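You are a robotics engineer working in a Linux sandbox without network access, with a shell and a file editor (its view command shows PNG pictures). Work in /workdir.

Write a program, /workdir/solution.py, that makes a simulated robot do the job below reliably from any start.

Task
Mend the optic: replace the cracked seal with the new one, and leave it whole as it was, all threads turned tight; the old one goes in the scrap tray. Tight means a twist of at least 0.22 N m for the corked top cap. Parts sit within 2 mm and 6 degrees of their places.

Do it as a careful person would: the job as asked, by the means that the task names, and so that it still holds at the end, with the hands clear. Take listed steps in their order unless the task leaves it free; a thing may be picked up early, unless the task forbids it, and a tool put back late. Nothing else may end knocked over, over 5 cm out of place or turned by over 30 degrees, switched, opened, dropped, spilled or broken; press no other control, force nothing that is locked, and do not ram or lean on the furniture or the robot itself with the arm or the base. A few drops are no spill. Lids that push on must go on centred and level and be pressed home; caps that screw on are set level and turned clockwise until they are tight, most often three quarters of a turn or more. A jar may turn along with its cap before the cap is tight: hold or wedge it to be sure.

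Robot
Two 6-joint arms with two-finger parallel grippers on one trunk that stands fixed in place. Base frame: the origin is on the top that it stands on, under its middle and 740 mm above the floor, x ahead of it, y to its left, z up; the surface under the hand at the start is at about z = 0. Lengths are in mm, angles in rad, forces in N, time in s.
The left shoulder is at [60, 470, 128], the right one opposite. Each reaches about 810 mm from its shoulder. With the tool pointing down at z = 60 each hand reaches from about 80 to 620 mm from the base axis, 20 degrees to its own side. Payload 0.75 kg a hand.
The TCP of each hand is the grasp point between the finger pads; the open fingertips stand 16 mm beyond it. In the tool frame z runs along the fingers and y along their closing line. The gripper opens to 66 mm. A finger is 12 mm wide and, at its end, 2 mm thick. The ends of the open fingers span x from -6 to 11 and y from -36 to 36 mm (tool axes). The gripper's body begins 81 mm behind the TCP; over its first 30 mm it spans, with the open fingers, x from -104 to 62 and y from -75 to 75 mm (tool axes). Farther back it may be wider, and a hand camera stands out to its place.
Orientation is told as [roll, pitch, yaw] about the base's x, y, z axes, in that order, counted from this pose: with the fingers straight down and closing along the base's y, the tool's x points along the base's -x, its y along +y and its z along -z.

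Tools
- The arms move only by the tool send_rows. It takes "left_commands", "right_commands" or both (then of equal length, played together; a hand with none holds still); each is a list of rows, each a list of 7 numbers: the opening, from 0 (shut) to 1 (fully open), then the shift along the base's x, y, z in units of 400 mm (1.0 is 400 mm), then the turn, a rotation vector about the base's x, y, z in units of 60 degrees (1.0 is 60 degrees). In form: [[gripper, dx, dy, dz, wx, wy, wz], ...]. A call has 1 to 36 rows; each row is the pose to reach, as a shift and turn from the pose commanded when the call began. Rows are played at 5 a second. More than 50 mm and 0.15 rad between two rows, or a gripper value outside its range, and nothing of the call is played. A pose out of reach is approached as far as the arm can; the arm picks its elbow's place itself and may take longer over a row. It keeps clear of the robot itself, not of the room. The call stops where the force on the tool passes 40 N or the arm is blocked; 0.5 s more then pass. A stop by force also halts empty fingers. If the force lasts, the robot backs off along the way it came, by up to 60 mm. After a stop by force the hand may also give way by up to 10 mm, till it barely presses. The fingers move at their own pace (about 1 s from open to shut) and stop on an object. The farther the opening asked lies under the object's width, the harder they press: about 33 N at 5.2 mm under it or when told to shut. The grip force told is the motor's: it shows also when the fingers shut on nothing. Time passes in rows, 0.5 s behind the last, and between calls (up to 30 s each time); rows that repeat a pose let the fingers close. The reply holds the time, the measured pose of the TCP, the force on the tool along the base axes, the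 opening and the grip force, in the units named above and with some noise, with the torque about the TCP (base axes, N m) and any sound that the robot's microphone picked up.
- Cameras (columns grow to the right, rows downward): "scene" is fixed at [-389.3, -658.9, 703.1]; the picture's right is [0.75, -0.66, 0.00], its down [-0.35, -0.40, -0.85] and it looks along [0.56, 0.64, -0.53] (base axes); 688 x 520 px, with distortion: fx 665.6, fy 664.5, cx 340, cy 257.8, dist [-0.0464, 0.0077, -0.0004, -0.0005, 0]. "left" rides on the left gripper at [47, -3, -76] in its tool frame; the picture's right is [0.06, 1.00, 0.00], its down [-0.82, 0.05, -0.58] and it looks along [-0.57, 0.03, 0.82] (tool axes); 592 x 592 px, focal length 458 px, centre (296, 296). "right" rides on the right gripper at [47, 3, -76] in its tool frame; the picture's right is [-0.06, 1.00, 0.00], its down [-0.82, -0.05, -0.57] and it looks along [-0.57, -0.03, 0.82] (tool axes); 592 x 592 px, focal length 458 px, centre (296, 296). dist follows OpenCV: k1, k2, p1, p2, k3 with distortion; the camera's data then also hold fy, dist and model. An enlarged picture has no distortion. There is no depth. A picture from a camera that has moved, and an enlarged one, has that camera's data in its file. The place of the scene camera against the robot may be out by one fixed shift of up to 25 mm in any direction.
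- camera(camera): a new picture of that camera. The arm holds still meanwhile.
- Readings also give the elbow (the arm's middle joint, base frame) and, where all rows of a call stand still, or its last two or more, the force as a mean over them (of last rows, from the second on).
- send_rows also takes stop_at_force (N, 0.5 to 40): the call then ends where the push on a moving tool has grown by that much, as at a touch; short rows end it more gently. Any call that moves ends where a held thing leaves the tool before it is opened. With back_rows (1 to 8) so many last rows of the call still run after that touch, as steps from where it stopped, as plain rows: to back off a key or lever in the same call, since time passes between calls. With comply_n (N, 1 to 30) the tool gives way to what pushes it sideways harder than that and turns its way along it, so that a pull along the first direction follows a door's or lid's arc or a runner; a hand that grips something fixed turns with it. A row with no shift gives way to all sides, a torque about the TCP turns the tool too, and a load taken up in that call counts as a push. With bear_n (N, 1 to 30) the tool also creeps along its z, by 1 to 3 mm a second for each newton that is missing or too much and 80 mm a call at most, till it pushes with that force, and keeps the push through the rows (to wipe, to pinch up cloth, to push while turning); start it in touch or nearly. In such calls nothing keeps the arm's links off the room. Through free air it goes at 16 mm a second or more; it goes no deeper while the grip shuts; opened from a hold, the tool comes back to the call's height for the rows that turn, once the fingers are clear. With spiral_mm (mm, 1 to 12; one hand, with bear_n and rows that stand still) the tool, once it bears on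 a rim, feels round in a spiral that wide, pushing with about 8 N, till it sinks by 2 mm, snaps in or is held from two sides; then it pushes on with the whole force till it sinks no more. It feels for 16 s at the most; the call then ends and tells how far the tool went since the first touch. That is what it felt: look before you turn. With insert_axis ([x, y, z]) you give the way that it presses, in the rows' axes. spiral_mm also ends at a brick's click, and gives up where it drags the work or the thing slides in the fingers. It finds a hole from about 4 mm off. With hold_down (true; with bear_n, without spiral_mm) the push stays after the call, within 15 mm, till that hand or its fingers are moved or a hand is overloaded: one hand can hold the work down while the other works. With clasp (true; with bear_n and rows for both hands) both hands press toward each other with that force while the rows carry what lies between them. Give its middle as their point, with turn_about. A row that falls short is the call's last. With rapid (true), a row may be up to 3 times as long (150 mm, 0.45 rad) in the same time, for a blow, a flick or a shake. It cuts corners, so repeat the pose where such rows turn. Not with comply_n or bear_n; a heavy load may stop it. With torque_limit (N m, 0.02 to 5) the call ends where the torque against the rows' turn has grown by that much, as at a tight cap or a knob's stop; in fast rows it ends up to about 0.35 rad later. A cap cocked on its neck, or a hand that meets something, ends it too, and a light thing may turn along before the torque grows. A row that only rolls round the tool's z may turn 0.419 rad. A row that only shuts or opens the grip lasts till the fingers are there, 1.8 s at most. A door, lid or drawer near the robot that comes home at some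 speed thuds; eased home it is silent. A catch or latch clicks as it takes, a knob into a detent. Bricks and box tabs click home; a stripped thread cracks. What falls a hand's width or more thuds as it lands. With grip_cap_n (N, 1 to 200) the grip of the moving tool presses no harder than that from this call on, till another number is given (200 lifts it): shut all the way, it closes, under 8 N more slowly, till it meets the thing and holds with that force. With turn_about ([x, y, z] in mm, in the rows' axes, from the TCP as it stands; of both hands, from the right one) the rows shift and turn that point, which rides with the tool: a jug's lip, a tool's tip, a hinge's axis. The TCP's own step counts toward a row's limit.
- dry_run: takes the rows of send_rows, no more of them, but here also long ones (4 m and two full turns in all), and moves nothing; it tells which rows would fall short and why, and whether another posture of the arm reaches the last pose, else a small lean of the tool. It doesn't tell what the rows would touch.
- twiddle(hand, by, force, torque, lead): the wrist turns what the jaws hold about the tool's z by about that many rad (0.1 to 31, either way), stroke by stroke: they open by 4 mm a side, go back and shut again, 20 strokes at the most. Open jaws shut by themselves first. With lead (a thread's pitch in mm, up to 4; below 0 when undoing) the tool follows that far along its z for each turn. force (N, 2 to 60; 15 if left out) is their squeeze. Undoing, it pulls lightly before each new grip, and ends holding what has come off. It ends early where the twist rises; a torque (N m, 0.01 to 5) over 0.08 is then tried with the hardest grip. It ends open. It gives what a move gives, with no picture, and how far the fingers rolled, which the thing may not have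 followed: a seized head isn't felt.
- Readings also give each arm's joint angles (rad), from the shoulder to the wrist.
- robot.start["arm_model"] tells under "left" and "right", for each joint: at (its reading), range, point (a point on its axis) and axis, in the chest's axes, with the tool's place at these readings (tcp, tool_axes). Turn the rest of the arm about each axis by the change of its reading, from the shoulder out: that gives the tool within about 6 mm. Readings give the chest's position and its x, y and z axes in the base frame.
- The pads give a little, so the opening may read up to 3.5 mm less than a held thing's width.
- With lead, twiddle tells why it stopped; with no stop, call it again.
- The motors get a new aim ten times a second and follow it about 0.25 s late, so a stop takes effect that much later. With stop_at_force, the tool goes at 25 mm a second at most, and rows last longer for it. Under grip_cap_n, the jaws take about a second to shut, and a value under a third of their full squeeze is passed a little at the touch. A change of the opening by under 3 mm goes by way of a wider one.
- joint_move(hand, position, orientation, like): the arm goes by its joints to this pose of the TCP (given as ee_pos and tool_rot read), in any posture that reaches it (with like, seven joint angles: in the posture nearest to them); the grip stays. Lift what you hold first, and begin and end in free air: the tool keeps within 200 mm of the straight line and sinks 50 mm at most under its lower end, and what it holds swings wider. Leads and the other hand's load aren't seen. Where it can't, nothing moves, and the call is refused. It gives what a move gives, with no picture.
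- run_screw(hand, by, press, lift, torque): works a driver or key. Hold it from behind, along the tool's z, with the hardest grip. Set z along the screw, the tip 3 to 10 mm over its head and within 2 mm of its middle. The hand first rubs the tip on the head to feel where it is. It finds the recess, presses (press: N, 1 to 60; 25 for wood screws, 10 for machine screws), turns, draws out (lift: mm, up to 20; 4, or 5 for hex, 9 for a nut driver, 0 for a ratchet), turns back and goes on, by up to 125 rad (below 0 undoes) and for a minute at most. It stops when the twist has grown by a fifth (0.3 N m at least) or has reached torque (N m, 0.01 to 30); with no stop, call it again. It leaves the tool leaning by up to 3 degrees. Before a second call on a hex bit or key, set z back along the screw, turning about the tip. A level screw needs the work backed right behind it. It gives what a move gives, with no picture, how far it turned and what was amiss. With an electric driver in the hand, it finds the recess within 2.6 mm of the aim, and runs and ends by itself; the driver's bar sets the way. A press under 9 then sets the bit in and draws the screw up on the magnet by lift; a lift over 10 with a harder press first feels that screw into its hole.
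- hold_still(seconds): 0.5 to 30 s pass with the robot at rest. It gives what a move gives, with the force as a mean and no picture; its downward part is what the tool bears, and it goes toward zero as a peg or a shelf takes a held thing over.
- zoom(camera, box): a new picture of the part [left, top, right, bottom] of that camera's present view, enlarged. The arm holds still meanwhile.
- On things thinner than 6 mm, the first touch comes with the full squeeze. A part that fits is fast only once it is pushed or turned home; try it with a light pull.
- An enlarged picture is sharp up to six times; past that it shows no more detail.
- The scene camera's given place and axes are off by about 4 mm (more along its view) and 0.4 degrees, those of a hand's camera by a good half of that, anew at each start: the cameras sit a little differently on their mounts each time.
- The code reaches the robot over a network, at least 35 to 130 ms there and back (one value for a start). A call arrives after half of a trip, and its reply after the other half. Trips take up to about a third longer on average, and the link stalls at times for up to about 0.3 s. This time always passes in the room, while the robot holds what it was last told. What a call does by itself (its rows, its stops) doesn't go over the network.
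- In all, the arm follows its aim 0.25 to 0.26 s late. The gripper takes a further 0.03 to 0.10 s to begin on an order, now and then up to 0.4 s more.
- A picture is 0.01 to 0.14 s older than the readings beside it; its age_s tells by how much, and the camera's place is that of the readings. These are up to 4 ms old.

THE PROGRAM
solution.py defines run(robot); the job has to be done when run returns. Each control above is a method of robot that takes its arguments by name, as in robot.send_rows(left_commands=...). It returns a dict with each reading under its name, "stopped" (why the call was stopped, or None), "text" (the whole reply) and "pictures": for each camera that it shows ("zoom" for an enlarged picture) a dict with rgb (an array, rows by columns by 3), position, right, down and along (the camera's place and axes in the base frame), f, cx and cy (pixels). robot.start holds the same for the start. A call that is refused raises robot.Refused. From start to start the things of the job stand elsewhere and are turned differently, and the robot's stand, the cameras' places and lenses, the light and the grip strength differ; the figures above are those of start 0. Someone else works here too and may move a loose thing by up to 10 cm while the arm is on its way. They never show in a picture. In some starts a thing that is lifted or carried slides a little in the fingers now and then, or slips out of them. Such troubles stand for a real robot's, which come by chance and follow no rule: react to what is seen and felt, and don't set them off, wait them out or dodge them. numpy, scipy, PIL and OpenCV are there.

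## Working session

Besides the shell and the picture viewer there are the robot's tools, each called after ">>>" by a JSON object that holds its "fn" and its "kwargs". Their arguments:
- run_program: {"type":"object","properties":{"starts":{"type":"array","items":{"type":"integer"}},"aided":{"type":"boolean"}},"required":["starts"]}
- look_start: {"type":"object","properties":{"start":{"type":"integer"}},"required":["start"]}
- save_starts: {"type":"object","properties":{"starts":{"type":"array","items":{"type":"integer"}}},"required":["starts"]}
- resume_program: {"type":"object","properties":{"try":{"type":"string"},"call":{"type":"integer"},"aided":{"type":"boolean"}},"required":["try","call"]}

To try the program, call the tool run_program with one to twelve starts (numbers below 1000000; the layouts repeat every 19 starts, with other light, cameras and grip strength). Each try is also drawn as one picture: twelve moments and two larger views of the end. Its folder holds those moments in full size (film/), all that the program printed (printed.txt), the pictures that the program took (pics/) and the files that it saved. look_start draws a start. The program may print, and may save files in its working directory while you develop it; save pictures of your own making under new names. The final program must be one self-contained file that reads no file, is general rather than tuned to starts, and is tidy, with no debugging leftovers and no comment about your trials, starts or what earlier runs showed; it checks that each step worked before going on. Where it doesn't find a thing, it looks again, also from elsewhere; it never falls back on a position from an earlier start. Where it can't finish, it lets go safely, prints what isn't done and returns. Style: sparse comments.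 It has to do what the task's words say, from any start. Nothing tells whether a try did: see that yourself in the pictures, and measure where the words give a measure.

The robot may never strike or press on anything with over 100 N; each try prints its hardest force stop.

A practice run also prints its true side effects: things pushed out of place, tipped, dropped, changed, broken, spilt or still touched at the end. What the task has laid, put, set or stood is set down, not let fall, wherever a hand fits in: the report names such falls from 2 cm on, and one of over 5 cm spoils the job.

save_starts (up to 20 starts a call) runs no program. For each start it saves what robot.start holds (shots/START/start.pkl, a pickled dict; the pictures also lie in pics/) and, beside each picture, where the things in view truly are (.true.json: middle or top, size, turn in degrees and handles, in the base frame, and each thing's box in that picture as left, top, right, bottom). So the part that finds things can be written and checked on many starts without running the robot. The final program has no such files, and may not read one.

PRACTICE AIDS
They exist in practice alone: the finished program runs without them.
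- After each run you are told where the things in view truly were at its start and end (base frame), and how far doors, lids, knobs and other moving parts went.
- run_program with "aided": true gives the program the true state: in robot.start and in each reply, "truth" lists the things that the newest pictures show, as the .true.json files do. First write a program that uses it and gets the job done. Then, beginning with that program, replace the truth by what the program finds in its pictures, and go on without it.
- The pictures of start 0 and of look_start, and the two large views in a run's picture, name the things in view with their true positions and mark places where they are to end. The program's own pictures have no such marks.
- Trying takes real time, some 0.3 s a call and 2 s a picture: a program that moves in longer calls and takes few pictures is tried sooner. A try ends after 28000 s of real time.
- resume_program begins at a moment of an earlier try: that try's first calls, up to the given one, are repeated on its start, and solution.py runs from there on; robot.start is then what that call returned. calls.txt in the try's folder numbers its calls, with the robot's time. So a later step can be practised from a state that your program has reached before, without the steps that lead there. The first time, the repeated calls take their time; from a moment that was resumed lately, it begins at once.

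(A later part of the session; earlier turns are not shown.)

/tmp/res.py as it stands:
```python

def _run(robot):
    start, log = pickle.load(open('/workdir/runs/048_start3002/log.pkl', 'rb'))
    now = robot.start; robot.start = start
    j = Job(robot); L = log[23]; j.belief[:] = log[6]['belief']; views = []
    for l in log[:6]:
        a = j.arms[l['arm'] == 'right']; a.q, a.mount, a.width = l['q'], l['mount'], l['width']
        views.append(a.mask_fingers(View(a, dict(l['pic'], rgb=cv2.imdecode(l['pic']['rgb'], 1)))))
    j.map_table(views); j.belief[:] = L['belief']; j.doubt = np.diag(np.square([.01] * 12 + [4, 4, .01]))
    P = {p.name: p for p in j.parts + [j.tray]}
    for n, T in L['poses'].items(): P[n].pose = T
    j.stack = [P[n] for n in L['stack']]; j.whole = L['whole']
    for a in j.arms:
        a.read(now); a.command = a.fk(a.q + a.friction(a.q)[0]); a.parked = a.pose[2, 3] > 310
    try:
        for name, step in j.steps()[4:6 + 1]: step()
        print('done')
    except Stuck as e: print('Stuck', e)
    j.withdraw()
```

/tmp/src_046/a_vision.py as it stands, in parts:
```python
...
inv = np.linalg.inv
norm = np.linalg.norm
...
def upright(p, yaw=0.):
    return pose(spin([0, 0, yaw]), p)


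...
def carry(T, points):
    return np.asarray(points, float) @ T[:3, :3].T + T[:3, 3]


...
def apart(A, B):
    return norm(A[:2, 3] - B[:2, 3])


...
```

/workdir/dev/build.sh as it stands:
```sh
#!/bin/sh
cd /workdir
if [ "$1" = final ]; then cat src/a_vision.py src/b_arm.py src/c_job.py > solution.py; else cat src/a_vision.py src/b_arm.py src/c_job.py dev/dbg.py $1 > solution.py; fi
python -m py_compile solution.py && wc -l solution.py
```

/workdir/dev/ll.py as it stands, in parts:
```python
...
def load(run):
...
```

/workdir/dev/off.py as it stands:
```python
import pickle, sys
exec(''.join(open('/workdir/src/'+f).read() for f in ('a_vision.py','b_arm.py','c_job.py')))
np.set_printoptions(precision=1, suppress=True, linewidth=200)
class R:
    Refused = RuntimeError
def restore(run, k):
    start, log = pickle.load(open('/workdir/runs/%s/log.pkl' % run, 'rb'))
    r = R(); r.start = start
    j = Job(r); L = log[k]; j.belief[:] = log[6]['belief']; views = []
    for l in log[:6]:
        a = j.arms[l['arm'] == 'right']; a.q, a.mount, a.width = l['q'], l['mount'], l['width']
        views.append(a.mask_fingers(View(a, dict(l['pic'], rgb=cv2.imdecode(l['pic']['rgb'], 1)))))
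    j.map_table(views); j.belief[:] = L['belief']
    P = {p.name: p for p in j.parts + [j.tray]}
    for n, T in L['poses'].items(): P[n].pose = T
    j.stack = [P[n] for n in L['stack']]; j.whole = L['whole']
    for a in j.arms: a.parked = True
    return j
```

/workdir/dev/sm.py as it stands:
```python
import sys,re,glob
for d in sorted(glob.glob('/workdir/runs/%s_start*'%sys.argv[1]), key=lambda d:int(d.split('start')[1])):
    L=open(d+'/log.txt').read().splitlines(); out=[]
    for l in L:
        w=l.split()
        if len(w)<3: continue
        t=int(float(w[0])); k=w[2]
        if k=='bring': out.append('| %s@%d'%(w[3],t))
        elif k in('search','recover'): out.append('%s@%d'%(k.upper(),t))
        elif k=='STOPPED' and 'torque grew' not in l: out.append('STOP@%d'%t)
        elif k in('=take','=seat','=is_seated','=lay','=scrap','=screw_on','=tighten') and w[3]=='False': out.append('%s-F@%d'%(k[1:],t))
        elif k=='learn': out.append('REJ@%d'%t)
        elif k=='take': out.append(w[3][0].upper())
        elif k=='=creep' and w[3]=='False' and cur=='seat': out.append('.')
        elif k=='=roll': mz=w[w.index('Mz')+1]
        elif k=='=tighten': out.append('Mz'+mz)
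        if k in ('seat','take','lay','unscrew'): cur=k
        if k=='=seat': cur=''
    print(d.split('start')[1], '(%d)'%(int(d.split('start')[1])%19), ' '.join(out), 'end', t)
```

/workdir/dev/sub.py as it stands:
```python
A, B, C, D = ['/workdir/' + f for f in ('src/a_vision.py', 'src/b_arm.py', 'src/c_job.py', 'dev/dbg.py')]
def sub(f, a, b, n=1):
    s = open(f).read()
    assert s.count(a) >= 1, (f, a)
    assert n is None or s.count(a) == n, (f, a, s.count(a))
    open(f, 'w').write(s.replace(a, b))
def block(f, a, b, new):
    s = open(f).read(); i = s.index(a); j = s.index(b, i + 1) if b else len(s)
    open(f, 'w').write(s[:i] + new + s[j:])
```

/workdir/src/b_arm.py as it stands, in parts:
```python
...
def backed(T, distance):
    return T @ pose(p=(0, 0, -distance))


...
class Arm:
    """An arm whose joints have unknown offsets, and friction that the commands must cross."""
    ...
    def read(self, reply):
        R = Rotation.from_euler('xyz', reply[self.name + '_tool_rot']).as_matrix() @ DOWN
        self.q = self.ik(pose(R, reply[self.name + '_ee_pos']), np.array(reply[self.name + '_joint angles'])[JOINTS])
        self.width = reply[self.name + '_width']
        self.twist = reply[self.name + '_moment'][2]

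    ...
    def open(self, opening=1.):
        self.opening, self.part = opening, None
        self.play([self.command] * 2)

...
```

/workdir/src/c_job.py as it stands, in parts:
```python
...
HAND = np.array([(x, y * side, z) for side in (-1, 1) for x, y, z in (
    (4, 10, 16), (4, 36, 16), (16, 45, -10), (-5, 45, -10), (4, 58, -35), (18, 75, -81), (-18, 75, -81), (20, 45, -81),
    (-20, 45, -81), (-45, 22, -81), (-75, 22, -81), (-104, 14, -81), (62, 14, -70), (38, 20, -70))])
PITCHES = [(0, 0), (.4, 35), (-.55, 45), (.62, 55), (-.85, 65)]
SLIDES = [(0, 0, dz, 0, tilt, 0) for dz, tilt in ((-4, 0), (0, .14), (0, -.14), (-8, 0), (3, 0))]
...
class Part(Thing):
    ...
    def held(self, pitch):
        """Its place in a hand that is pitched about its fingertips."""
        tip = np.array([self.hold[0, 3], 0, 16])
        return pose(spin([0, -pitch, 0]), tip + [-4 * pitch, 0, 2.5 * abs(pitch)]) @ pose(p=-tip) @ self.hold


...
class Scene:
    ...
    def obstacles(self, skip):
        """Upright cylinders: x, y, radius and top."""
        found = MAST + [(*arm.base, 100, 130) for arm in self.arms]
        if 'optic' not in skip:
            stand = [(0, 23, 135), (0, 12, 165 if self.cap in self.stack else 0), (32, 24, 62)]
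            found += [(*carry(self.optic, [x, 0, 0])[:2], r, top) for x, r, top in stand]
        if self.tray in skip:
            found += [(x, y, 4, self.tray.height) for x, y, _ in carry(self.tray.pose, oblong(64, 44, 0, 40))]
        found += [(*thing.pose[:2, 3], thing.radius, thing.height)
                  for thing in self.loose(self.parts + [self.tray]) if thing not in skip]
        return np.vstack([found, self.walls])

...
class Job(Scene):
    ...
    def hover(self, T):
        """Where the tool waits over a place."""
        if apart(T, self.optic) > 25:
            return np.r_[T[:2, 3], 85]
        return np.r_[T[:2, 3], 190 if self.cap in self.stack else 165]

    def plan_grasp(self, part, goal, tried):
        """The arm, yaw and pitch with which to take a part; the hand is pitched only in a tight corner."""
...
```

```bash
cd /workdir && cat > /tmp/o3.py <<'E'
exec(open('/workdir/dev/off.py').read())
Arm.can_play = lambda *a: True
def dense(P):
    out=[]
    for s in (P[:14], P[14:]):
        for i,k in ((0,1),(1,2),(1,3),(2,4),(3,4),(4,5),(4,6),(5,6),(5,7),(6,8),(7,13),(13,12),(8,9),(9,10),(10,11)):
            out += list(np.linspace(s[i], s[k], 8))
    return np.array(out)
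DH = dense(HAND)
def true_gap(j, T):
    P = carry(inv(j.optic) @ T, DH); g = 99
    for x, r, top in ((0, 21.5, 71), (0, 10, 88), (0, 6, 131), (44, 18, 60), (28, 14, 60)):
        g = min(g, np.maximum(np.hypot(P[:,0]-x, P[:,1]) - r, P[:,2]-top).min())
    return g
for run in sys.argv[1:]:
    start, log = pickle.load(open('/workdir/runs/%s/log.pkl' % run, 'rb'))
    k = max(i for i,l in enumerate(log) if not l['stack'] and not l['part'] and not l['whole'] and norm(l['poses']['new seal'][:2,3]-log[8]['poses']['new seal'][:2,3])<150 and l['poses']['cracked seal'][2,3]<20)
    j = restore(run, k); print(run, j.belief[12:], 'seal was', log[8]['poses']['new seal'][:2,3])
    for r in (58, 75, 95):
        out = []
        for a in range(-100, 101, 20):
            p = r * np.array([np.cos(np.radians(a)), np.sin(np.radians(a)), 0])
            x, y, _ = carry(inv(j.optic), p)
            if abs(x - 10) < 70 and abs(y) < 75 or apart(upright(p), j.tray.pose) < 85: out.append('   -    '); continue
            j.new.pose = upright(p)
            try:
                arm, yaw, pitch = j.plan_grasp(j.new, j.hover(j.optic), [])
            except Stuck: out.append(' STUCK  '); continue
            hand = upright(p, yaw) @ inv(j.new.held(pitch))
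            room = j.room(arm, [backed(hand, d) for d in range(0, 190, 10)], [j.new]).min()
            out.append('%s%+.1f%3d/%-2d' % (arm.name[0], pitch, room, min(true_gap(j, backed(hand, d)) for d in range(0, 190, 5))))
        print(r, ' '.join(out), flush=True)
E
(python /tmp/o3.py 046_start2016 046_start2023 045_start1014 > /tmp/o3a.txt 2>&1 &) ; python /tmp/o3.py 045_start1042 045_start1139 045_start1075 045_start1126; sleep 5; cat /tmp/o3a.txt
```

```text
045_start1042 [ 88.8 -87.    0. ] seal was [  92.1 -216.8]
58 r+0.6  7/20 r-0.6  1/6     -        -        -     r+0.6  5/9  r+0.6  7/32 r+0.4  0/48 r+0.4 -5/55 l-0.6  0/99 l+0.4  0/99
75 r+0.4 15/19 r-0.6 11/12    -        -        -     r+0.4 11/14 r+0.4 10/19 r+0.0 -6/58 l+0.4  7/99 l+0.4  8/99 l-0.6  5/99
95 r+0.0  9/18 r+0.0  8/16    -        -        -     r+0.0  9/18 r+0.0 11/41 r+0.0  9/67    -     l+0.0  2/99 l+0.0 10/99
045_start1139 [141.7  14.1  -0. ] seal was [117.7 130.2]
58 r-0.8  6/99 r-0.8  7/94 r-0.8  7/59 r-0.6  2/27 r-0.8  0/5  r+0.4 -2/-8 l+0.4 -2/-3 l-0.6  1/8  l-0.8  7/33 l-0.8  7/68 l-0.8  0/89
75 r-0.8 15/99 r-0.6 12/88 r-0.6 16/44 r-0.6 16/37 r-0.6  6/8  l+0.0 -5/10 l+0.0 -6/7  l-0.6 11/21 l-0.6 15/57 l-0.6 12/63 l-0.6  5/85
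95 r+0.0  6/94 r+0.0  9/66 r+0.0  8/36 r+0.0  9/27    -        -        -     l+0.0  5/16 l+0.0  8/27 l+0.0  9/48 l+0.0  6/77
045_start1075 [138.9 -89.4   0. ] seal was [ 267.9 -183.4]
58 r-0.8  6/54 r-0.8  7/28 r-0.6  2/11 r+0.4 -2/0  r+0.4 -2/4  r-0.6  2/10 r+0.6  7/33 r-0.6  2/51 r+0.4 -5/73 l-0.6  2/99 l-0.8  6/99
75 r-0.8 15/42 r-0.6 12/21 r-0.6  8/14 r+0.0 -6/27 r+0.0 -6/16 r+0.4  9/19 r+0.4 13/37 r+0.0 -6/87 l+0.4 15/99 l-0.6  8/99 l-0.6  5/99
95 r+0.0 10/59 r+0.0  9/39 r+0.0  5/16 r+0.0  1/7     -     r+0.4 24/27 r+0.0 11/54 r+0.0  9/88 l+0.4  8/99 l+0.0  9/99 l+0.0  6/99
045_start1126 [141.7  63.7   0. ] seal was [114.4 -74.8]
58 r-0.8  6/99 r-0.8  7/99 l+0.4 -5/50 l-0.6  2/27 l+0.6  7/10 l+0.4 -1/2  l+0.4 -8/-3 l+0.0-13/19 l-0.6  2/14 l-0.8  7/43 l-0.8  6/68
75 r-0.8 15/99 r-0.6 12/99 r-0.6 16/91 l+0.4 10/36 l+0.4 12/18 l+0.0 -5/4  l+0.0 -6/16 l+0.0 -6/10 l-0.6 10/28 l-0.6 11/69 l-0.8 15/55
95 r+0.0  6/99 r+0.0  9/99 l+0.4 10/55 l+0.0  9/70 l+0.0 11/28    -        -     l+0.0 -1/10 l+0.0  7/17 l+0.0  9/40 l+0.0 10/61
046_start2016 [143.2 -39.2   0. ] seal was [ 182.6 -178.2]
58 r-0.8  3/84 r-0.8  2/62 r-0.6  2/23 r+0.0-13/20 r+0.4-13/-5 r+0.4-13/-3 r+0.4  0/7  l-0.6  2/51 l-0.6  2/76 l-0.8  7/99 l-0.8  6/99
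75 r-0.6  5/70 r-0.6 12/45 r-0.6 15/38 r-0.6  6/9  r+0.0 -6/16 r+0.0 -6/9  l-0.6 13/21 l-0.6 18/25 l-0.6 16/68 l-0.6 12/99 l-0.8 11/99
95 r+0.0  6/69 r+0.0  9/41 r+0.0  8/30 r-0.6 14/21    -        -        -     r+0.0  9/52 l+0.0  8/55 l+0.0  9/86 l+0.0  6/99
046_start2023 [160.6  38.1   3.1] seal was [254.5  61.4]
58 r+0.6  7/99 r-0.8  7/96 r-0.8  7/71 r-0.6  2/49 l+0.4  0/3  l+0.4 -3/-1 l+0.4 -5/3  l+0.4  0/9  l-0.8  2/5  l-0.8  7/46 l+0.6  7/70
75 r+0.4 15/99 r-0.6 12/99 r-0.6 16/67 r-0.6 18/26 r-0.6 13/22 l+0.0 -6/16 l+0.0 -6/7  l+0.0 -6/-6 l-0.6 15/26 l-0.6 12/34 l+0.4 10/74
95 r+0.0 10/93 r+0.0  9/72 r+0.0  8/44 l+0.0  9/38    -        -        -     l+0.0  5/16 l+0.0  8/18 l+0.0  9/26 l+0.0 10/49
045_start1014 [16.2 89.1 -3.1] seal was [143.3  61.7]
58 r+0.4  0/99 r-0.6  0/82 l+0.4 -5/78 l+0.4  0/76 l-0.6  4/63 l-0.6  5/41    -        -        -        -        -    
75 r-0.6  5/99 r+0.0 -6/36 r-0.6  3/90 l+0.0 -6/62 l+0.4 14/80 l-0.6 17/41    -        -        -        -        -    
95 r+0.0  8/99    -        -     l+0.0  8/79 l+0.0 11/62 l+0.0 11/27 l+0.0  9/16    -        -        -        -    
```

```bash
cd /workdir && cp -r src /tmp/src_051 && python - <<'E'
import sys; sys.path.insert(0,'dev')
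from sub import *
sub(C, "stand = [(0, 23, 135), (0, 12, 165 if self.cap in self.stack else 0), (32, 24, 62)]",
       "stand = [(0, 23, 135 if self.stack else 74), (0, 12, 165 if self.cap in self.stack else 135), (32, 24, 62)]")
sub(C, '''    (4, 10, 16), (4, 36, 16), (16, 45, -10), (-5, 45, -10), (4, 58, -35), (18, 75, -81), (-18, 75, -81), (20, 45, -81),
    (-20, 45, -81), (-45, 22, -81), (-75, 22, -81), (-104, 14, -81), (62, 14, -70), (38, 20, -70))])''',
'''    (4, 10, 16), (4, 36, 16), (16, 45, -10), (-5, 45, -10), (4, 58, -35), (18, 75, -81), (-18, 75, -81), (20, 45, -81),
    (-20, 45, -81), (-45, 22, -81), (-75, 22, -81), (-104, 14, -81), (62, 14, -70), (38, 20, -70),
    (11, 66, -58), (-7, 66, -58), (29, 32, -75), (-32, 33, -81), (-60, 22, -81), (-90, 18, -81))])''')
E
sed -i 's/(P\[:14\], P\[14:\])/(P[:20], P[20:])/; s/for r in (58, 75, 95)/for r in (58, 66, 75)/; s/range(-100, 101, 20)/range(-60, 61, 15)/' /tmp/o3.py
(python /tmp/o3.py 046_start2016 046_start2023 045_start1042 > /tmp/o3a.txt 2>&1 &) ; python /tmp/o3.py 045_start1139 045_start1075 045_start1126; sleep 15; cat /tmp/o3a.txt
```

```text
045_start1139 [141.7  14.1  -0. ] seal was [117.7 130.2]
58 r-0.8  7/59 r-0.6  2/31 r-0.6  2/7  r+0.4 -3/-4 l+0.4 -4/-5 r+0.4 -4/-5 l+0.4  0/-5 l-0.6  2/12 l-0.8  7/33
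66 r-0.8 15/64 r-0.6 10/16 r-0.6  7/14 r+0.0 -6/3  l+0.0 -6/11 l+0.0 -6/16 l+0.0 -6/1  l-0.6  7/20 l-0.8 15/39
75 r-0.6 16/44 r-0.6 18/17 r-0.6 14/18 l+0.0 -5/-5 l+0.0 -5/10 l+0.0 -6/3  l-0.8 10/11 l-0.6 15/26 l-0.6 15/57
045_start1075 [138.9 -89.4   0. ] seal was [ 267.9 -183.4]
58 r-0.6  2/5  r+0.4  0/3  r+0.4  0/7  r+0.4  0/4  r-0.6  2/2  r+0.6  7/28 r-0.6  3/47 r+0.4  0/64 r+0.4 -5/73
66 r-0.6  7/12 r+0.0 -6/33 r+0.0 -6/24 r+0.0 -6/24 r+0.6 12/12 r-0.6 12/24 r-0.6  7/47 r-0.6  0/59 l-0.6  7/99
75 r-0.6 10/10 r+0.0 -6/26 r+0.0 -6/23 r+0.0 -6/16 r+0.4 11/12 r+0.4 13/26 r+0.4  6/50 r+0.0 -6/69 l+0.4 15/99
045_start1126 [141.7  63.7   0. ] seal was [114.4 -74.8]
58 l+0.4 -5/50 l+0.4  0/43 l-0.6  3/24 l+0.6  7/6  l-0.6  2/0  l+0.4 -1/-4 l+0.4 -2/-4 l-0.6  0/-1 l-0.6  2/14
66 r-0.8 15/99 l-0.6  5/35 l-0.6 10/25 l-0.6  9/11 l+0.0 -6/19 l+0.0 -6/16 l+0.0 -6/27 l+0.0 -6/16 l-0.6  7/19
75 r-0.6 16/91 l+0.4 10/42 l+0.4 14/27 l+0.4 13/13 l+0.4  5/6  l+0.0 -6/16 l+0.0 -6/14 l+0.0 -6/9  l-0.6 10/28
046_start2016 [143.2 -39.2   0. ] seal was [ 182.6 -178.2]
58 r-0.6  2/23 r-0.6  2/1  r+0.4 -1/-4 r+0.4 -5/-4 r+0.4 -3/-4 r+0.4  0/10 l-0.6  4/6  l-0.6  2/55 l-0.6  2/76
66 r-0.6  7/33 r-0.6  5/5  r+0.0 -6/12 r+0.0 -6/16 r+0.0 -6/16 l-0.6  7/6  l-0.6  8/16 l-0.6 10/32 l-0.6  7/62
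75 r-0.6 15/38 r-0.6 10/14 r+0.0 -6/0  r+0.0 -6/16 r+0.0 -6/9  l-0.6  9/16 l+0.4 15/14 l-0.6 18/36 l-0.6 16/68
046_start2023 [160.6  38.1   3.1] seal was [254.5  61.4]
58 r-0.8  7/71 r-0.6  2/53 r-0.6  3/7  l+0.4  0/3  l+0.4  0/-1 l+0.4  0/2  l+0.4  0/2  l-0.6  1/-5 l-0.6  2/12
66 r-0.8 12/75 r-0.6 10/30 r-0.6  8/14 r-0.6  6/10 l+0.0 -6/20 l+0.0 -6/24 l+0.0 -6/0  l+0.0 -6/-1 l-0.8 14/18
75 r-0.6 16/67 r-0.6 18/37 r-0.6 16/33 r-0.6  9/16 l+0.0 -6/16 l+0.0 -6/13 l+0.0 -6/-8 l-0.6  8/3  l-0.6 15/26
045_start1042 [ 88.8 -87.    0. ] seal was [  92.1 -216.8]
58    -        -        -        -     r+0.6  5/9  r-0.6  4/20 r-0.6  0/41 r+0.4  0/51 r+0.4 -5/55
66    -        -        -        -     r-0.6  8/12 r-0.6 12/24 r+0.4  2/45 l-0.6  7/76 l+0.4  6/98
75    -        -        -        -     r+0.4 10/14 r+0.4 13/28 r+0.4  3/24 r+0.0 -6/45 l+0.4  7/99
```

```bash
cd /workdir && cp /tmp/src_051/*.py src/ && diff -r src /tmp/src_046; cat runs/041_start51/calls.txt | head -5; grep -m3 -n "" runs/041_start51/log.txt | cut -c1-150; tail -32 runs/041_start51/solution.py | head -24; echo; tail -32 runs/040_start50/solution.py | grep -n "runs/\|log\[\|steps"; head -3 runs/040_start50/calls.txt; head -3 runs/040_start50/log.txt; wc -l runs/040_start50/calls.txt runs/041_start51/calls.txt; grep -n "" runs/040_start50/log.txt | sed -n 180,199p | cut -c1-150
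```

```text
diff -r src/b_arm.py /tmp/src_046/b_arm.py
18,21d17
< def pitched(T):
<     return abs(T[2, 0]) > .2
< 
< 
diff -r src/c_job.py /tmp/src_046/c_job.py
250,252c250
<         hands = [upright(p, yaw) @ inv(hold) for yaw in yaws]
<         way_in = range(0, 190, 25) if pitched(hands[0]) else [0]
<         room = np.min([self.room(arm, [backed(hand, back) for hand in hands], skip) for back in way_in], 0)
---
>         room = self.room(arm, [upright(p, yaw) @ inv(hold) for yaw in yaws], skip)
286,288c284,286
<         # a pitched hand comes and goes along its fingers, and tilts high above the table
<         start, end = (backed(T, 110 * pitched(T)) for T in (arm.pose, goal))
<         a, b = (arm.polar(raised(T, 90 * pitched(T))) for T in (start, end))
---
>         # a pitched hand comes and goes along its fingers
>         start, end = (backed(T, 110 * (abs(T[2, 0]) > .2)) for T in (arm.pose, goal))
>         a, b = arm.polar(start), arm.polar(end)
1 4.8 s send_rows
2 9.1 s send_rows
3 10.7 s send_rows
4 10.8 s camera
5 13.4 s send_rows
1:   0.0 c0     bring cracked seal  
2:   0.0 c1      =can_play True every row is in reach
3:   0.0 c1      =plan_grasp  left yaw -122 pitch 0.00
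    if not r: _p('learn REJECTED')
    return r
Scene.learn = _learn2
_init = Job.__init__
def _init2(s, robot): _init(s, robot); _S['job'] = s
Job.__init__ = _init2
_run = run
def run(robot):
    try: _run(_Robot(robot))
    except Exception as e: traceback.print_exc(file=_F); print('CRASH', repr(e))
    finally:
        _p('dq', np.degrees(_S['job'].belief[:12]))
        pickle.dump(({k: v for k, v in robot.start.items()}, _S['log']), open('log.pkl', 'wb'))

def _run(robot):
    start, log = pickle.load(open('/workdir/runs/027_start51/log.pkl', 'rb'))
    now = robot.start; robot.start = start
    j = Job(robot); L = log[24]; j.belief[:] = log[6]['belief']; views = []
    for l in log[:6]:
        a = j.arms[l['arm'] == 'right']; a.q, a.mount, a.width = l['q'], l['mount'], l['width']
        views.append(a.mask_fingers(View(a, dict(l['pic'], rgb=cv2.imdecode(l['pic']['rgb'], 1)))))
    j.map_table(views); j.belief[:] = L['belief']; j.doubt = np.diag(np.square([.01] * 12 + [4, 4, .01]))
    P = {p.name: p for p in j.parts + [j.tray]}
    for n, T in L['poses'].items(): P[n].pose = T

16:    start, log = pickle.load(open('/workdir/runs/027_start50/log.pkl', 'rb'))
18:    j = Job(robot); L = log[24]; j.belief[:] = log[6]['belief']; views = []
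19:    for l in log[:6]:
29:        for name, step in j.steps()[4:4 + 1]: step()
1 4.9 s send_rows
2 9.2 s send_rows
3 10.8 s send_rows
   0.0 c0     bring new seal  
   0.0 c1      =can_play True every row is in reach
   0.0 c1      =plan_grasp  right yaw 35 pitch 0.00
  364 runs/040_start50/calls.txt
  321 runs/041_start51/calls.txt
  685 total
180: 358.8 c99     EXTRA dry_run [('right hand would fall short', "row 24, 25, 26, 27, 28 (row 24: the arm would meet the robot's body; short by 20.0 
181: 358.8 c99     =can_play False right hand would fall short: row 24, 25, 26, 27, 28 (row 24: the arm would meet the robot's body; short by 20.0 mm 
182: 358.8 c100    EXTRA dry_run [('right hand would fall short', 'row 13, 14, 15, 16, 17, 18, 19, 20, 21, 22, 23, 24, 25 (row 13: joint 6 at its end 
183: 358.8 c100    =can_play False right hand would fall short: row 13, 14, 15, 16, 17, 18, 19, 20, 21, 22, 23, 24, 25 (row 13: joint 6 at its end (1 
184: 358.8 c101    EXTRA dry_run [('right hand would fall short', 'row 13, 14, 15, 16, 17, 18, 19, 20, 21, 22, 23, 24, 25, 26, 27 (row 13: joint 6 at 
185: 358.8 c101    =can_play False right hand would fall short: row 13, 14, 15, 16, 17, 18, 19, 20, 21, 22, 23, 24, 25, 26, 27 (row 13: joint 6 at its
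186: 358.8 c102    EXTRA dry_run [('right hand would fall short', "row 15, 16, 17, 18, 19, 20, 21, 22, 23, 24 (row 15: the arm would meet the robot's 
187: 358.8 c102    =can_play False right hand would fall short: row 15, 16, 17, 18, 19, 20, 21, 22, 23, 24 (row 15: the arm would meet the robot's bod
188: 358.8 c103    EXTRA dry_run [('right hand would fall short', "row 19, 20, 21, 22, 23, 24, 25, 26, 27, 28, 29 (row 19: the arm would meet the robo
189: 358.8 c103    =can_play False right hand would fall short: row 19, 20, 21, 22, 23, 24, 25, 26, 27, 28, 29 (row 19: the arm would meet the robot's
190: 358.8 c104    EXTRA dry_run [('right hand would fall short', "row 16, 17, 18, 19, 20, 21, 22, 23, 24, 25, 26 (row 16: the arm would meet the robo
191: 358.8 c104    =can_play False right hand would fall short: row 16, 17, 18, 19, 20, 21, 22, 23, 24, 25, 26 (row 16: the arm would meet the robot's
192: 358.8 c105    EXTRA dry_run [('right hand would fall short', "row 16, 17, 18, 19, 20, 21, 22, 23, 24, 25, 26 (row 16: the arm would meet the robo
193: 358.8 c105    =can_play False right hand would fall short: row 16, 17, 18, 19, 20, 21, 22, 23, 24, 25, 26 (row 16: the arm would meet the robot's
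194: 358.8 c106    EXTRA dry_run [('right hand would fall short', "row 21, 26, 27, 28, 29, 30 (row 21: the arm would meet the robot's body; short by 5
195: 358.8 c106    =can_play False right hand would fall short: row 21, 26, 27, 28, 29, 30 (row 21: the arm would meet the robot's body; short by 5.0 
196: 358.8 c107    =can_play True every row is in reach
197: 358.8 c107    =plan_grasp  right yaw 126 pitch 0.62
198: 358.8 c107    take right new seal 2.2058292791840897 0.62
199: 400.5 c109     =travel  right [ -26.1 -325.7   72. ] yaw 126 miss [ 0.7  0.3 -0.5]
```

```bash
cd /workdir && dev/res.sh 027_start50 24 4 4; dev/res.sh 027_start51 24 3 3; grep -n "steps()\[" runs/041_start51/solution.py; dev/res.sh 027_start50 24 4 4; tail -1 runs/040_start50/log.txt | cut -c1-40; grep -c . runs/040_start50/calls.txt;  tail -1 runs/041_start51/log.txt | cut -c1-40
```

```text
1370 solution.py
call 187
1370 solution.py
call 192
1344:        for name, step in j.steps()[3:3 + 1]: step()
1370 solution.py
call 187
 513.4 c178   dq [ 0.5  0.1  0.  -2.7  0
364
 532.3 c130   dq [ 0.4 -1.   1.6 -2.1 -0
```

>>> {"fn": "resume_program", "kwargs": {"try": "027_start50", "call": 186, "aided": true}}

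```text
start 50: the program ran to its end; ended at 506 s after 126 calls; force stops 0; side effects: none; picture: runs/052_start50/film.png
truly, at the start (base frame, mm): seal middle [3.0, -271.0, 6.0], turned -155.0 degrees; sight tube middle [140.0, -40.0, 99.0], turned -90.0 degrees; corked top cap middle [140.0, -40.0, 140.0], turned -90.0 degrees; cracked seal middle [140.0, -40.0, 76.0], turned -90.0 degrees; scrap tray top [120.0, 210.0, 4.0], turned -86.0 degrees; leaflet middle [434.0, -154.0, 133.0], turned -94.0 degrees
truly, at the end (base frame, mm): seal middle [140.0, -40.0, 76.0], turned 34.0 degrees; sight tube middle [230.0, -143.0, 21.0], turned -108.0 degrees; corked top cap middle [99.0, -165.0, 20.0], turned 79.0 degrees; cracked seal middle [120.0, 211.0, 10.0], turned -20.0 degrees; scrap tray top [120.0, 210.0, 4.0], turned -86.0 degrees; scrap tray middle [120.0, 210.0, 14.0], turned -86.0 degrees; leaflet middle [434.0, -154.0, 133.0], turned -94.0 degrees
done
```

```bash
cd /workdir && python dev/sm.py 052; grep "plan_grasp\|CUT\|STOP\|=take" runs/052_start50/log.txt | cut -c1-130; dev/res.sh 027_start51 24 3 3
```

```text
50 (12) | new@0 R SEARCH@332 take-F@359 R R . end 506
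   0.0 c1      =plan_grasp  right yaw 35 pitch 0.00
 359.7 c18     =take False 
 359.7 c53     =plan_grasp  right yaw 125 pitch 0.62
 401.5 c69     =take True 
 438.4 c86     =plan_grasp  right yaw 34 pitch 0.00
 461.6 c100    =take True 
1370 solution.py
call 192
```

>>> {"fn": "resume_program", "kwargs": {"try": "027_start51", "call": 191, "aided": true}}

```text
start 51: the program ran to its end; ended at 508 s after 117 calls; force stops 0; side effects: none; picture: runs/053_start51/film.png
truly, at the start (base frame, mm): seal middle [49.0, -205.0, 6.0], turned 100.0 degrees; sight tube middle [140.0, -90.0, 99.0], turned -90.0 degrees; corked top cap middle [140.0, -90.0, 140.0], turned -90.0 degrees; cracked seal middle [140.0, -90.0, 76.0], turned -90.0 degrees; scrap tray top [120.0, 160.0, 4.0], turned -86.0 degrees; leaflet middle [362.0, -221.0, 133.0], turned -87.0 degrees
truly, at the end (base frame, mm): seal middle [49.0, -205.0, 6.0], turned 100.0 degrees; sight tube middle [189.0, 39.0, 21.0], turned -138.0 degrees; corked top cap middle [193.0, -216.0, 20.0], turned 39.0 degrees; cracked seal middle [116.0, 161.0, 10.0], turned 157.0 degrees; scrap tray top [120.0, 160.0, 4.0], turned -86.0 degrees; leaflet middle [362.0, -221.0, 133.0], turned -87.0 degrees; scrap tray middle [120.0, 160.0, 14.0], turned -86.0 degrees
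done
```

```bash
cd /workdir && python dev/sm.py 053; grep "plan_grasp\|CUT\|STOP\|=take" runs/053_start51/log.txt | cut -c1-130; dev/build.sh final && awk 'length>120' solution.py; grep -c "dev only\|pickle" solution.py; cp solution.py /tmp/solution_final_054.py; python -c "print([(s,s%19) for s in (4009,4011,4013,4015,4016,4017,4019,4021,4022,4024,4026,4028)])"
```

```text
51 (13) | cracked@0 L SEARCH@341 take-F@367 L STOP@406 L end 507
   0.0 c1      =plan_grasp  left yaw -122 pitch 0.00
 367.9 c18     =take False 
 367.9 c42     =plan_grasp  left yaw 42 pitch 0.62
 400.9 c56     =take True 
 406.1 c57       STOPPED stopped in row 1 (left hand): the arm was blocked (arm near the robot's body); the commanded pose is now 
 431.3 c72     =plan_grasp  left yaw -3 pitch 0.00
 459.0 c91     =take True 
1270 solution.py
0
[(4009, 0), (4011, 2), (4013, 4), (4015, 6), (4016, 7), (4017, 8), (4019, 10), (4021, 12), (4022, 13), (4024, 15), (4026, 17), (4028, 0)]
```

>>> {"fn": "run_program", "kwargs": {"starts": [4009,4011,4013,4015,4016,4017,4019,4021,4022,4024,4026,4028], "aided": false}}

```text
start 4009: the program ran to its end; ended at 612 s after 352 calls; force stops 0; side effects: none; picture: runs/054_start4009/film.png
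truly, at the start (base frame, mm): seal middle [32.0, -137.0, 6.0], turned -40.0 degrees; sight tube middle [140.0, -40.0, 99.0], turned -90.0 degrees; corked top cap middle [140.0, -40.0, 140.0], turned -90.0 degrees; cracked seal middle [140.0, -40.0, 76.0], turned -90.0 degrees; leaflet middle [349.0, -240.0, 133.0], turned -85.0 degrees; scrap tray middle [120.0, 210.0, 14.0], turned -86.0 degrees
truly, at the end (base frame, mm): seal middle [140.0, -40.0, 75.0], turned -55.0 degrees; sight tube middle [140.0, -39.0, 99.0], turned -123.0 degrees; corked top cap middle [140.0, -40.0, 140.0], turned -128.0 degrees; cracked seal middle [121.0, 213.0, 10.0], turned -166.0 degrees; scrap tray top [120.0, 210.0, 4.0], turned -86.0 degrees; leaflet middle [349.0, -240.0, 133.0], turned -85.0 degrees; scrap tray middle [120.0, 210.0, 14.0], turned -86.0 degrees
The optic is mended.

start 4011: the program ran to its end; ended at 561 s after 319 calls; force stops 0; side effects: none; picture: runs/054_start4011/film.png
truly, at the start (base frame, mm): seal middle [182.0, -175.0, 6.0], turned 64.0 degrees; sight tube middle [140.0, -40.0, 99.0], turned -90.0 degrees; corked top cap middle [140.0, -40.0, 140.0], turned -90.0 degrees; cracked seal middle [140.0, -40.0, 76.0], turned -90.0 degrees; scrap tray top [120.0, 210.0, 4.0], turned -86.0 degrees; leaflet middle [402.0, -165.0, 133.0], turned -77.0 degrees; scrap tray middle [120.0, 210.0, 14.0], turned -86.0 degrees
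truly, at the end (base frame, mm): seal middle [140.0, -40.0, 75.0], turned 72.0 degrees; sight tube middle [140.0, -41.0, 99.0], turned -83.0 degrees; corked top cap middle [140.0, -40.0, 140.0], turned 33.0 degrees; cracked seal middle [123.0, 210.0, 10.0], turned -173.0 degrees; scrap tray top [120.0, 210.0, 4.0], turned -86.0 degrees; scrap tray middle [120.0, 210.0, 14.0], turned -86.0 degrees; leaflet middle [402.0, -165.0, 133.0], turned -77.0 degrees
The optic is mended.

start 4013: the program ran to its end; ended at 596 s after 346 calls; force stops 0; side effects: none; picture: runs/054_start4013/film.png
truly, at the start (base frame, mm): seal middle [136.0, -262.0, 6.0], turned -176.0 degrees; sight tube middle [140.0, -40.0, 99.0], turned -90.0 degrees; corked top cap middle [140.0, -40.0, 140.0], turned -90.0 degrees; cracked seal middle [140.0, -40.0, 76.0], turned -90.0 degrees; scrap tray top [120.0, 210.0, 4.0], turned -86.0 degrees; leaflet middle [364.0, -64.0, 133.0], turned -75.0 degrees
truly, at the end (base frame, mm): seal middle [140.0, -39.0, 75.0], turned -170.0 degrees; sight tube middle [140.0, -39.0, 99.0], turned -97.0 degrees; corked top cap middle [140.0, -40.0, 140.0], turned 45.0 degrees; cracked seal middle [121.0, 212.0, 10.0], turned -166.0 degrees; scrap tray top [120.0, 210.0, 4.0], turned -86.0 degrees; scrap tray middle [120.0, 210.0, 14.0], turned -86.0 degrees; leaflet middle [364.0, -64.0, 133.0], turned -75.0 degrees
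The optic is mended.

start 4015: the program ran to its end; ended at 630 s after 363 calls; force stops 0; side effects: none; picture: runs/054_start4015/film.png
truly, at the start (base frame, mm): seal middle [165.0, -180.0, 6.0], turned -43.0 degrees; sight tube middle [140.0, -40.0, 99.0], turned -90.0 degrees; corked top cap middle [140.0, -40.0, 140.0], turned -90.0 degrees; cracked seal middle [140.0, -40.0, 76.0], turned -90.0 degrees; scrap tray top [120.0, 210.0, 4.0], turned -86.0 degrees; leaflet middle [345.0, -243.0, 133.0], turned -97.0 degrees; scrap tray middle [120.0, 210.0, 14.0], turned -86.0 degrees
truly, at the end (base frame, mm): seal middle [140.0, -40.0, 75.0], turned -18.0 degrees; sight tube middle [141.0, -39.0, 99.0], turned 143.0 degrees; corked top cap middle [140.0, -40.0, 140.0], turned -148.0 degrees; cracked seal middle [122.0, 211.0, 10.0], turned -176.0 degrees; scrap tray top [120.0, 210.0, 4.0], turned -86.0 degrees; leaflet middle [345.0, -243.0, 133.0], turned -97.0 degrees; scrap tray middle [120.0, 210.0, 14.0], turned -86.0 degrees
The optic is mended.

start 4016: the program ran to its end; ended at 872 s after 514 calls; force stops 0; side effects: none; picture: runs/054_start4016/film.png
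truly, at the start (base frame, mm): seal middle [138.0, 65.0, 6.0], turned 39.0 degrees; sight tube middle [10.0, 90.0, 99.0], turned 90.0 degrees; corked top cap middle [10.0, 90.0, 140.0], turned 90.0 degrees; cracked seal middle [10.0, 90.0, 76.0], turned 90.0 degrees; scrap tray top [30.0, -160.0, 4.0], turned 94.0 degrees
truly, at the end (base frame, mm): seal middle [11.0, 90.0, 75.0], turned 22.0 degrees; sight tube middle [11.0, 89.0, 99.0], turned -23.0 degrees; corked top cap middle [10.0, 90.0, 140.0], turned -11.0 degrees; cracked seal middle [32.0, -162.0, 10.0], turned -121.0 degrees; scrap tray top [30.0, -160.0, 4.0], turned 94.0 degrees; scrap tray middle [30.0, -160.0, 14.0], turned 94.0 degrees
The optic is mended.

start 4017: the program ran to its end; ended at 613 s after 357 calls; force stops 0; side effects: none; picture: runs/054_start4017/film.png
truly, at the start (base frame, mm): seal middle [52.0, -153.0, 6.0], turned 88.0 degrees; sight tube middle [140.0, -40.0, 99.0], turned -90.0 degrees; corked top cap middle [140.0, -40.0, 140.0], turned -90.0 degrees; cracked seal middle [140.0, -40.0, 76.0], turned -90.0 degrees; scrap tray top [120.0, 210.0, 4.0], turned -86.0 degrees; leaflet middle [370.0, -233.0, 133.0], turned -89.0 degrees; scrap tray middle [120.0, 210.0, 14.0], turned -86.0 degrees
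truly, at the end (base frame, mm): seal middle [140.0, -40.0, 75.0], turned 75.0 degrees; sight tube middle [140.0, -40.0, 99.0], turned -162.0 degrees; corked top cap middle [140.0, -40.0, 140.0], turned 136.0 degrees; cracked seal middle [116.0, 210.0, 10.0], turned -6.0 degrees; scrap tray top [120.0, 210.0, 4.0], turned -86.0 degrees; leaflet middle [370.0, -233.0, 133.0], turned -89.0 degrees; scrap tray middle [120.0, 210.0, 14.0], turned -86.0 degrees
The optic is mended.

start 4019: the program ran to its end; ended at 617 s after 351 calls; force stops 0; side effects: none; picture: runs/054_start4019/film.png
truly, at the start (base frame, mm): seal middle [95.0, -160.0, 6.0], turned 118.0 degrees; sight tube middle [140.0, -40.0, 99.0], turned -90.0 degrees; corked top cap middle [140.0, -40.0, 140.0], turned -90.0 degrees; cracked seal middle [140.0, -40.0, 76.0], turned -90.0 degrees; scrap tray top [120.0, 210.0, 4.0], turned -86.0 degrees; leaflet middle [378.0, -148.0, 133.0], turned -111.0 degrees; scrap tray middle [120.0, 210.0, 14.0], turned -86.0 degrees
truly, at the end (base frame, mm): seal middle [140.0, -40.0, 75.0], turned 114.0 degrees; sight tube middle [140.0, -40.0, 99.0], turned -147.0 degrees; corked top cap middle [140.0, -40.0, 140.0], turned 35.0 degrees; cracked seal middle [124.0, 213.0, 10.0], turned -165.0 degrees; scrap tray top [120.0, 210.0, 4.0], turned -86.0 degrees; scrap tray middle [120.0, 210.0, 14.0], turned -86.0 degrees; leaflet middle [378.0, -148.0, 133.0], turned -111.0 degrees
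The optic is mended.

start 4021: the program ran to its end; ended at 669 s after 389 calls; force stops 0; side effects: none; picture: runs/054_start4021/film.png
truly, at the start (base frame, mm): seal middle [3.0, -271.0, 6.0], turned -155.0 degrees; sight tube middle [140.0, -40.0, 99.0], turned -90.0 degrees; corked top cap middle [140.0, -40.0, 140.0], turned -90.0 degrees; cracked seal middle [140.0, -40.0, 76.0], turned -90.0 degrees; scrap tray top [120.0, 210.0, 4.0], turned -86.0 degrees; leaflet middle [434.0, -154.0, 133.0], turned -94.0 degrees
truly, at the end (base frame, mm): seal middle [140.0, -40.0, 75.0], turned -41.0 degrees; sight tube middle [140.0, -40.0, 99.0], turned -42.0 degrees; corked top cap middle [140.0, -40.0, 140.0], turned -40.0 degrees; cracked seal middle [125.0, 211.0, 10.0], turned -165.0 degrees; scrap tray top [120.0, 210.0, 4.0], turned -86.0 degrees; scrap tray middle [120.0, 210.0, 14.0], turned -86.0 degrees; leaflet middle [434.0, -154.0, 133.0], turned -94.0 degrees
The optic is mended.

start 4022: the program ran to its end; ended at 636 s after 375 calls; force stops 0; side effects: none; picture: runs/054_start4022/film.png
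truly, at the start (base frame, mm): seal middle [49.0, -205.0, 6.0], turned 100.0 degrees; sight tube middle [140.0, -90.0, 99.0], turned -90.0 degrees; corked top cap middle [140.0, -90.0, 140.0], turned -90.0 degrees; cracked seal middle [140.0, -90.0, 76.0], turned -90.0 degrees; scrap tray top [120.0, 160.0, 4.0], turned -86.0 degrees; leaflet middle [362.0, -221.0, 133.0], turned -87.0 degrees
truly, at the end (base frame, mm): seal middle [140.0, -90.0, 75.0], turned 87.0 degrees; sight tube middle [141.0, -91.0, 99.0], turned -50.0 degrees; corked top cap middle [140.0, -90.0, 140.0], turned 85.0 degrees; cracked seal middle [119.0, 159.0, 10.0], turned -14.0 degrees; scrap tray top [120.0, 160.0, 4.0], turned -86.0 degrees; leaflet middle [362.0, -221.0, 133.0], turned -87.0 degrees; scrap tray middle [120.0, 160.0, 14.0], turned -86.0 degrees
The optic is mended.

start 4024: the program ran to its end; ended at 636 s after 358 calls; force stops 0; side effects: none; picture: runs/054_start4024/film.png
truly, at the start (base frame, mm): seal middle [175.0, 134.0, 6.0], turned -33.0 degrees; sight tube middle [140.0, 10.0, 99.0], turned -90.0 degrees; corked top cap middle [140.0, 10.0, 140.0], turned -90.0 degrees; cracked seal middle [140.0, 10.0, 76.0], turned -90.0 degrees; scrap tray top [120.0, 260.0, 4.0], turned -86.0 degrees; scrap tray middle [120.0, 260.0, 14.0], turned -86.0 degrees
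truly, at the end (base frame, mm): seal middle [140.0, 9.0, 75.0], turned -31.0 degrees; sight tube middle [141.0, 10.0, 99.0], turned -161.0 degrees; corked top cap middle [140.0, 10.0, 140.0], turned 84.0 degrees; cracked seal middle [123.0, 258.0, 10.0], turned -10.0 degrees; scrap tray top [120.0, 260.0, 4.0], turned -86.0 degrees; scrap tray middle [120.0, 260.0, 14.0], turned -86.0 degrees; leaflet middle [425.0, -113.0, 133.0], turned -109.0 degrees
The optic is mended.

start 4026: the program ran to its end; ended at 650 s after 353 calls; force stops 0; side effects: none; picture: runs/054_start4026/film.png
truly, at the start (base frame, mm): seal middle [92.0, -171.0, 6.0], turned 61.0 degrees; sight tube middle [140.0, -40.0, 99.0], turned -90.0 degrees; corked top cap middle [140.0, -40.0, 140.0], turned -90.0 degrees; cracked seal middle [140.0, -40.0, 76.0], turned -90.0 degrees; scrap tray top [120.0, 210.0, 4.0], turned -86.0 degrees; leaflet middle [355.0, -206.0, 133.0], turned -80.0 degrees; scrap tray middle [120.0, 210.0, 14.0], turned -86.0 degrees
truly, at the end (base frame, mm): seal middle [140.0, -40.0, 75.0], turned 56.0 degrees; sight tube middle [139.0, -40.0, 99.0], turned -64.0 degrees; corked top cap middle [140.0, -40.0, 140.0], turned -115.0 degrees; cracked seal middle [114.0, 213.0, 10.0], turned -36.0 degrees; scrap tray top [120.0, 211.0, 4.0], turned -86.0 degrees; leaflet middle [355.0, -206.0, 133.0], turned -80.0 degrees; scrap tray middle [120.0, 211.0, 14.0], turned -86.0 degrees
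The optic is mended.

start 4028: the program ran to its end; ended at 641 s after 368 calls; force stops 0; side effects: none; picture: runs/054_start4028/film.png
truly, at the start (base frame, mm): seal middle [32.0, -137.0, 6.0], turned -40.0 degrees; sight tube middle [140.0, -40.0, 99.0], turned -90.0 degrees; corked top cap middle [140.0, -40.0, 140.0], turned -90.0 degrees; cracked seal middle [140.0, -40.0, 76.0], turned -90.0 degrees; scrap tray top [120.0, 210.0, 4.0], turned -86.0 degrees; leaflet middle [349.0, -240.0, 133.0], turned -85.0 degrees; scrap tray middle [120.0, 210.0, 14.0], turned -86.0 degrees
truly, at the end (base frame, mm): seal middle [140.0, -39.0, 75.0], turned -55.0 degrees; sight tube middle [140.0, -39.0, 99.0], turned -67.0 degrees; corked top cap middle [140.0, -40.0, 140.0], turned -77.0 degrees; cracked seal middle [120.0, 214.0, 10.0], turned -166.0 degrees; scrap tray top [120.0, 210.0, 4.0], turned -86.0 degrees; leaflet middle [349.0, -240.0, 133.0], turned -85.0 degrees; scrap tray middle [120.0, 210.0, 14.0], turned -86.0 degrees
The optic is mended.
```

View /workdir/runs/054_start4028/film.png

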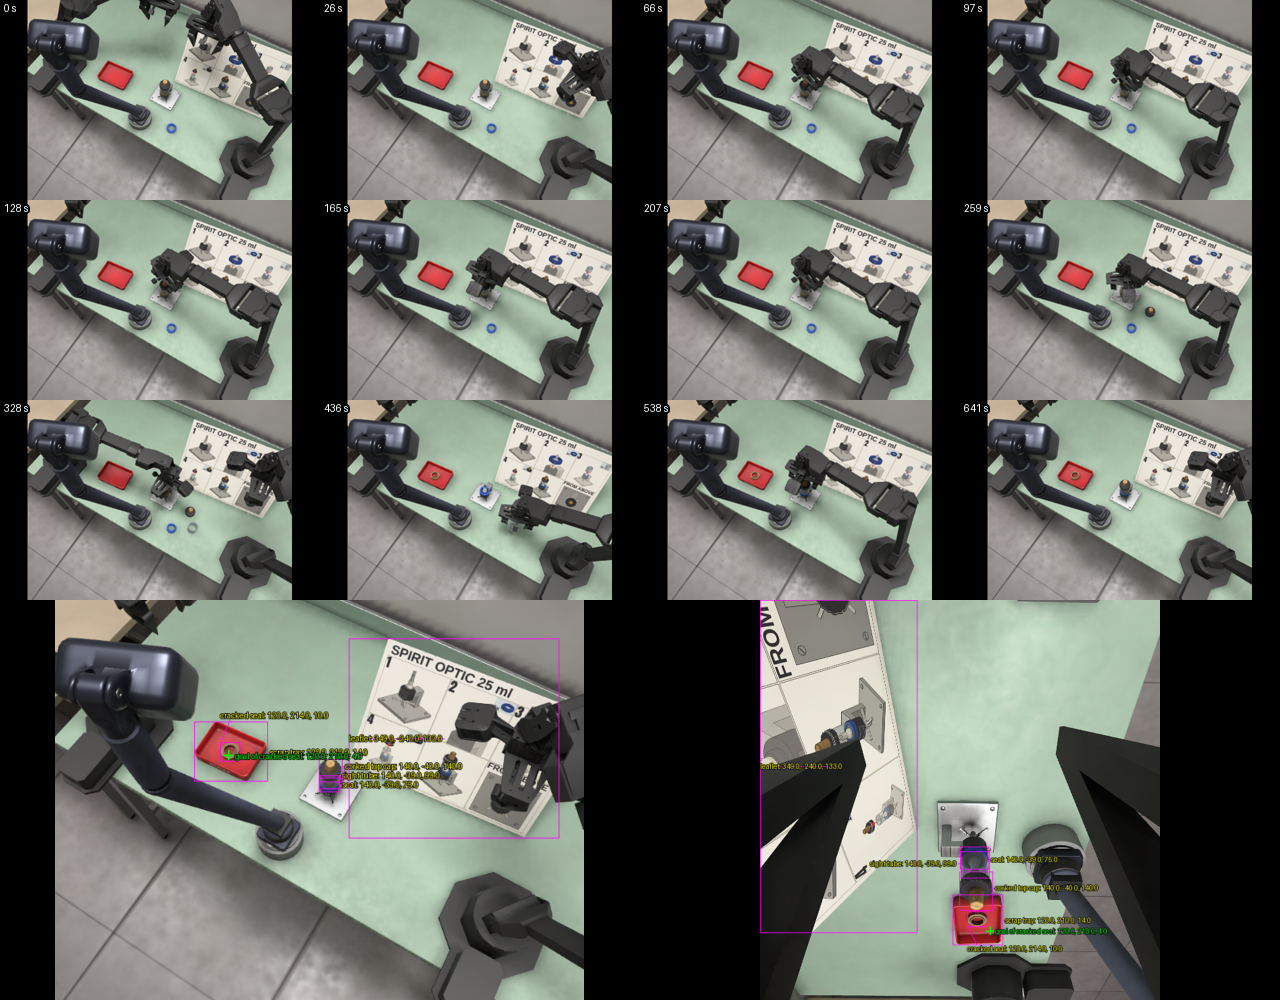

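```bash
cd /workdir && cmp solution.py runs/054_start4028/solution.py && echo "final file is the one tried"; grep -n "#" solution.py | cut -c1-130
```

```text
final file is the one tried
15:# Geometry
84:# Pictures
159:# Edge models. A row holds a point, its tangent, its outward normal, the mix of tones that rises
160:# outward there, and whether it is in sight from the eye.
330:# The arms
586:# The things, and what the robot knows of them
653:        self.belief = np.zeros(15)  # joint offsets left and right; x, y and yaw of the optic
716:        if score > .75:  # a plain sight outweighs what was believed
863:# The work
871:        # a pitched hand comes and goes along its fingers, and tilts high above the table
1029:            part.hold[2, 3] += .7  # the fingertips may have caught what is below
```

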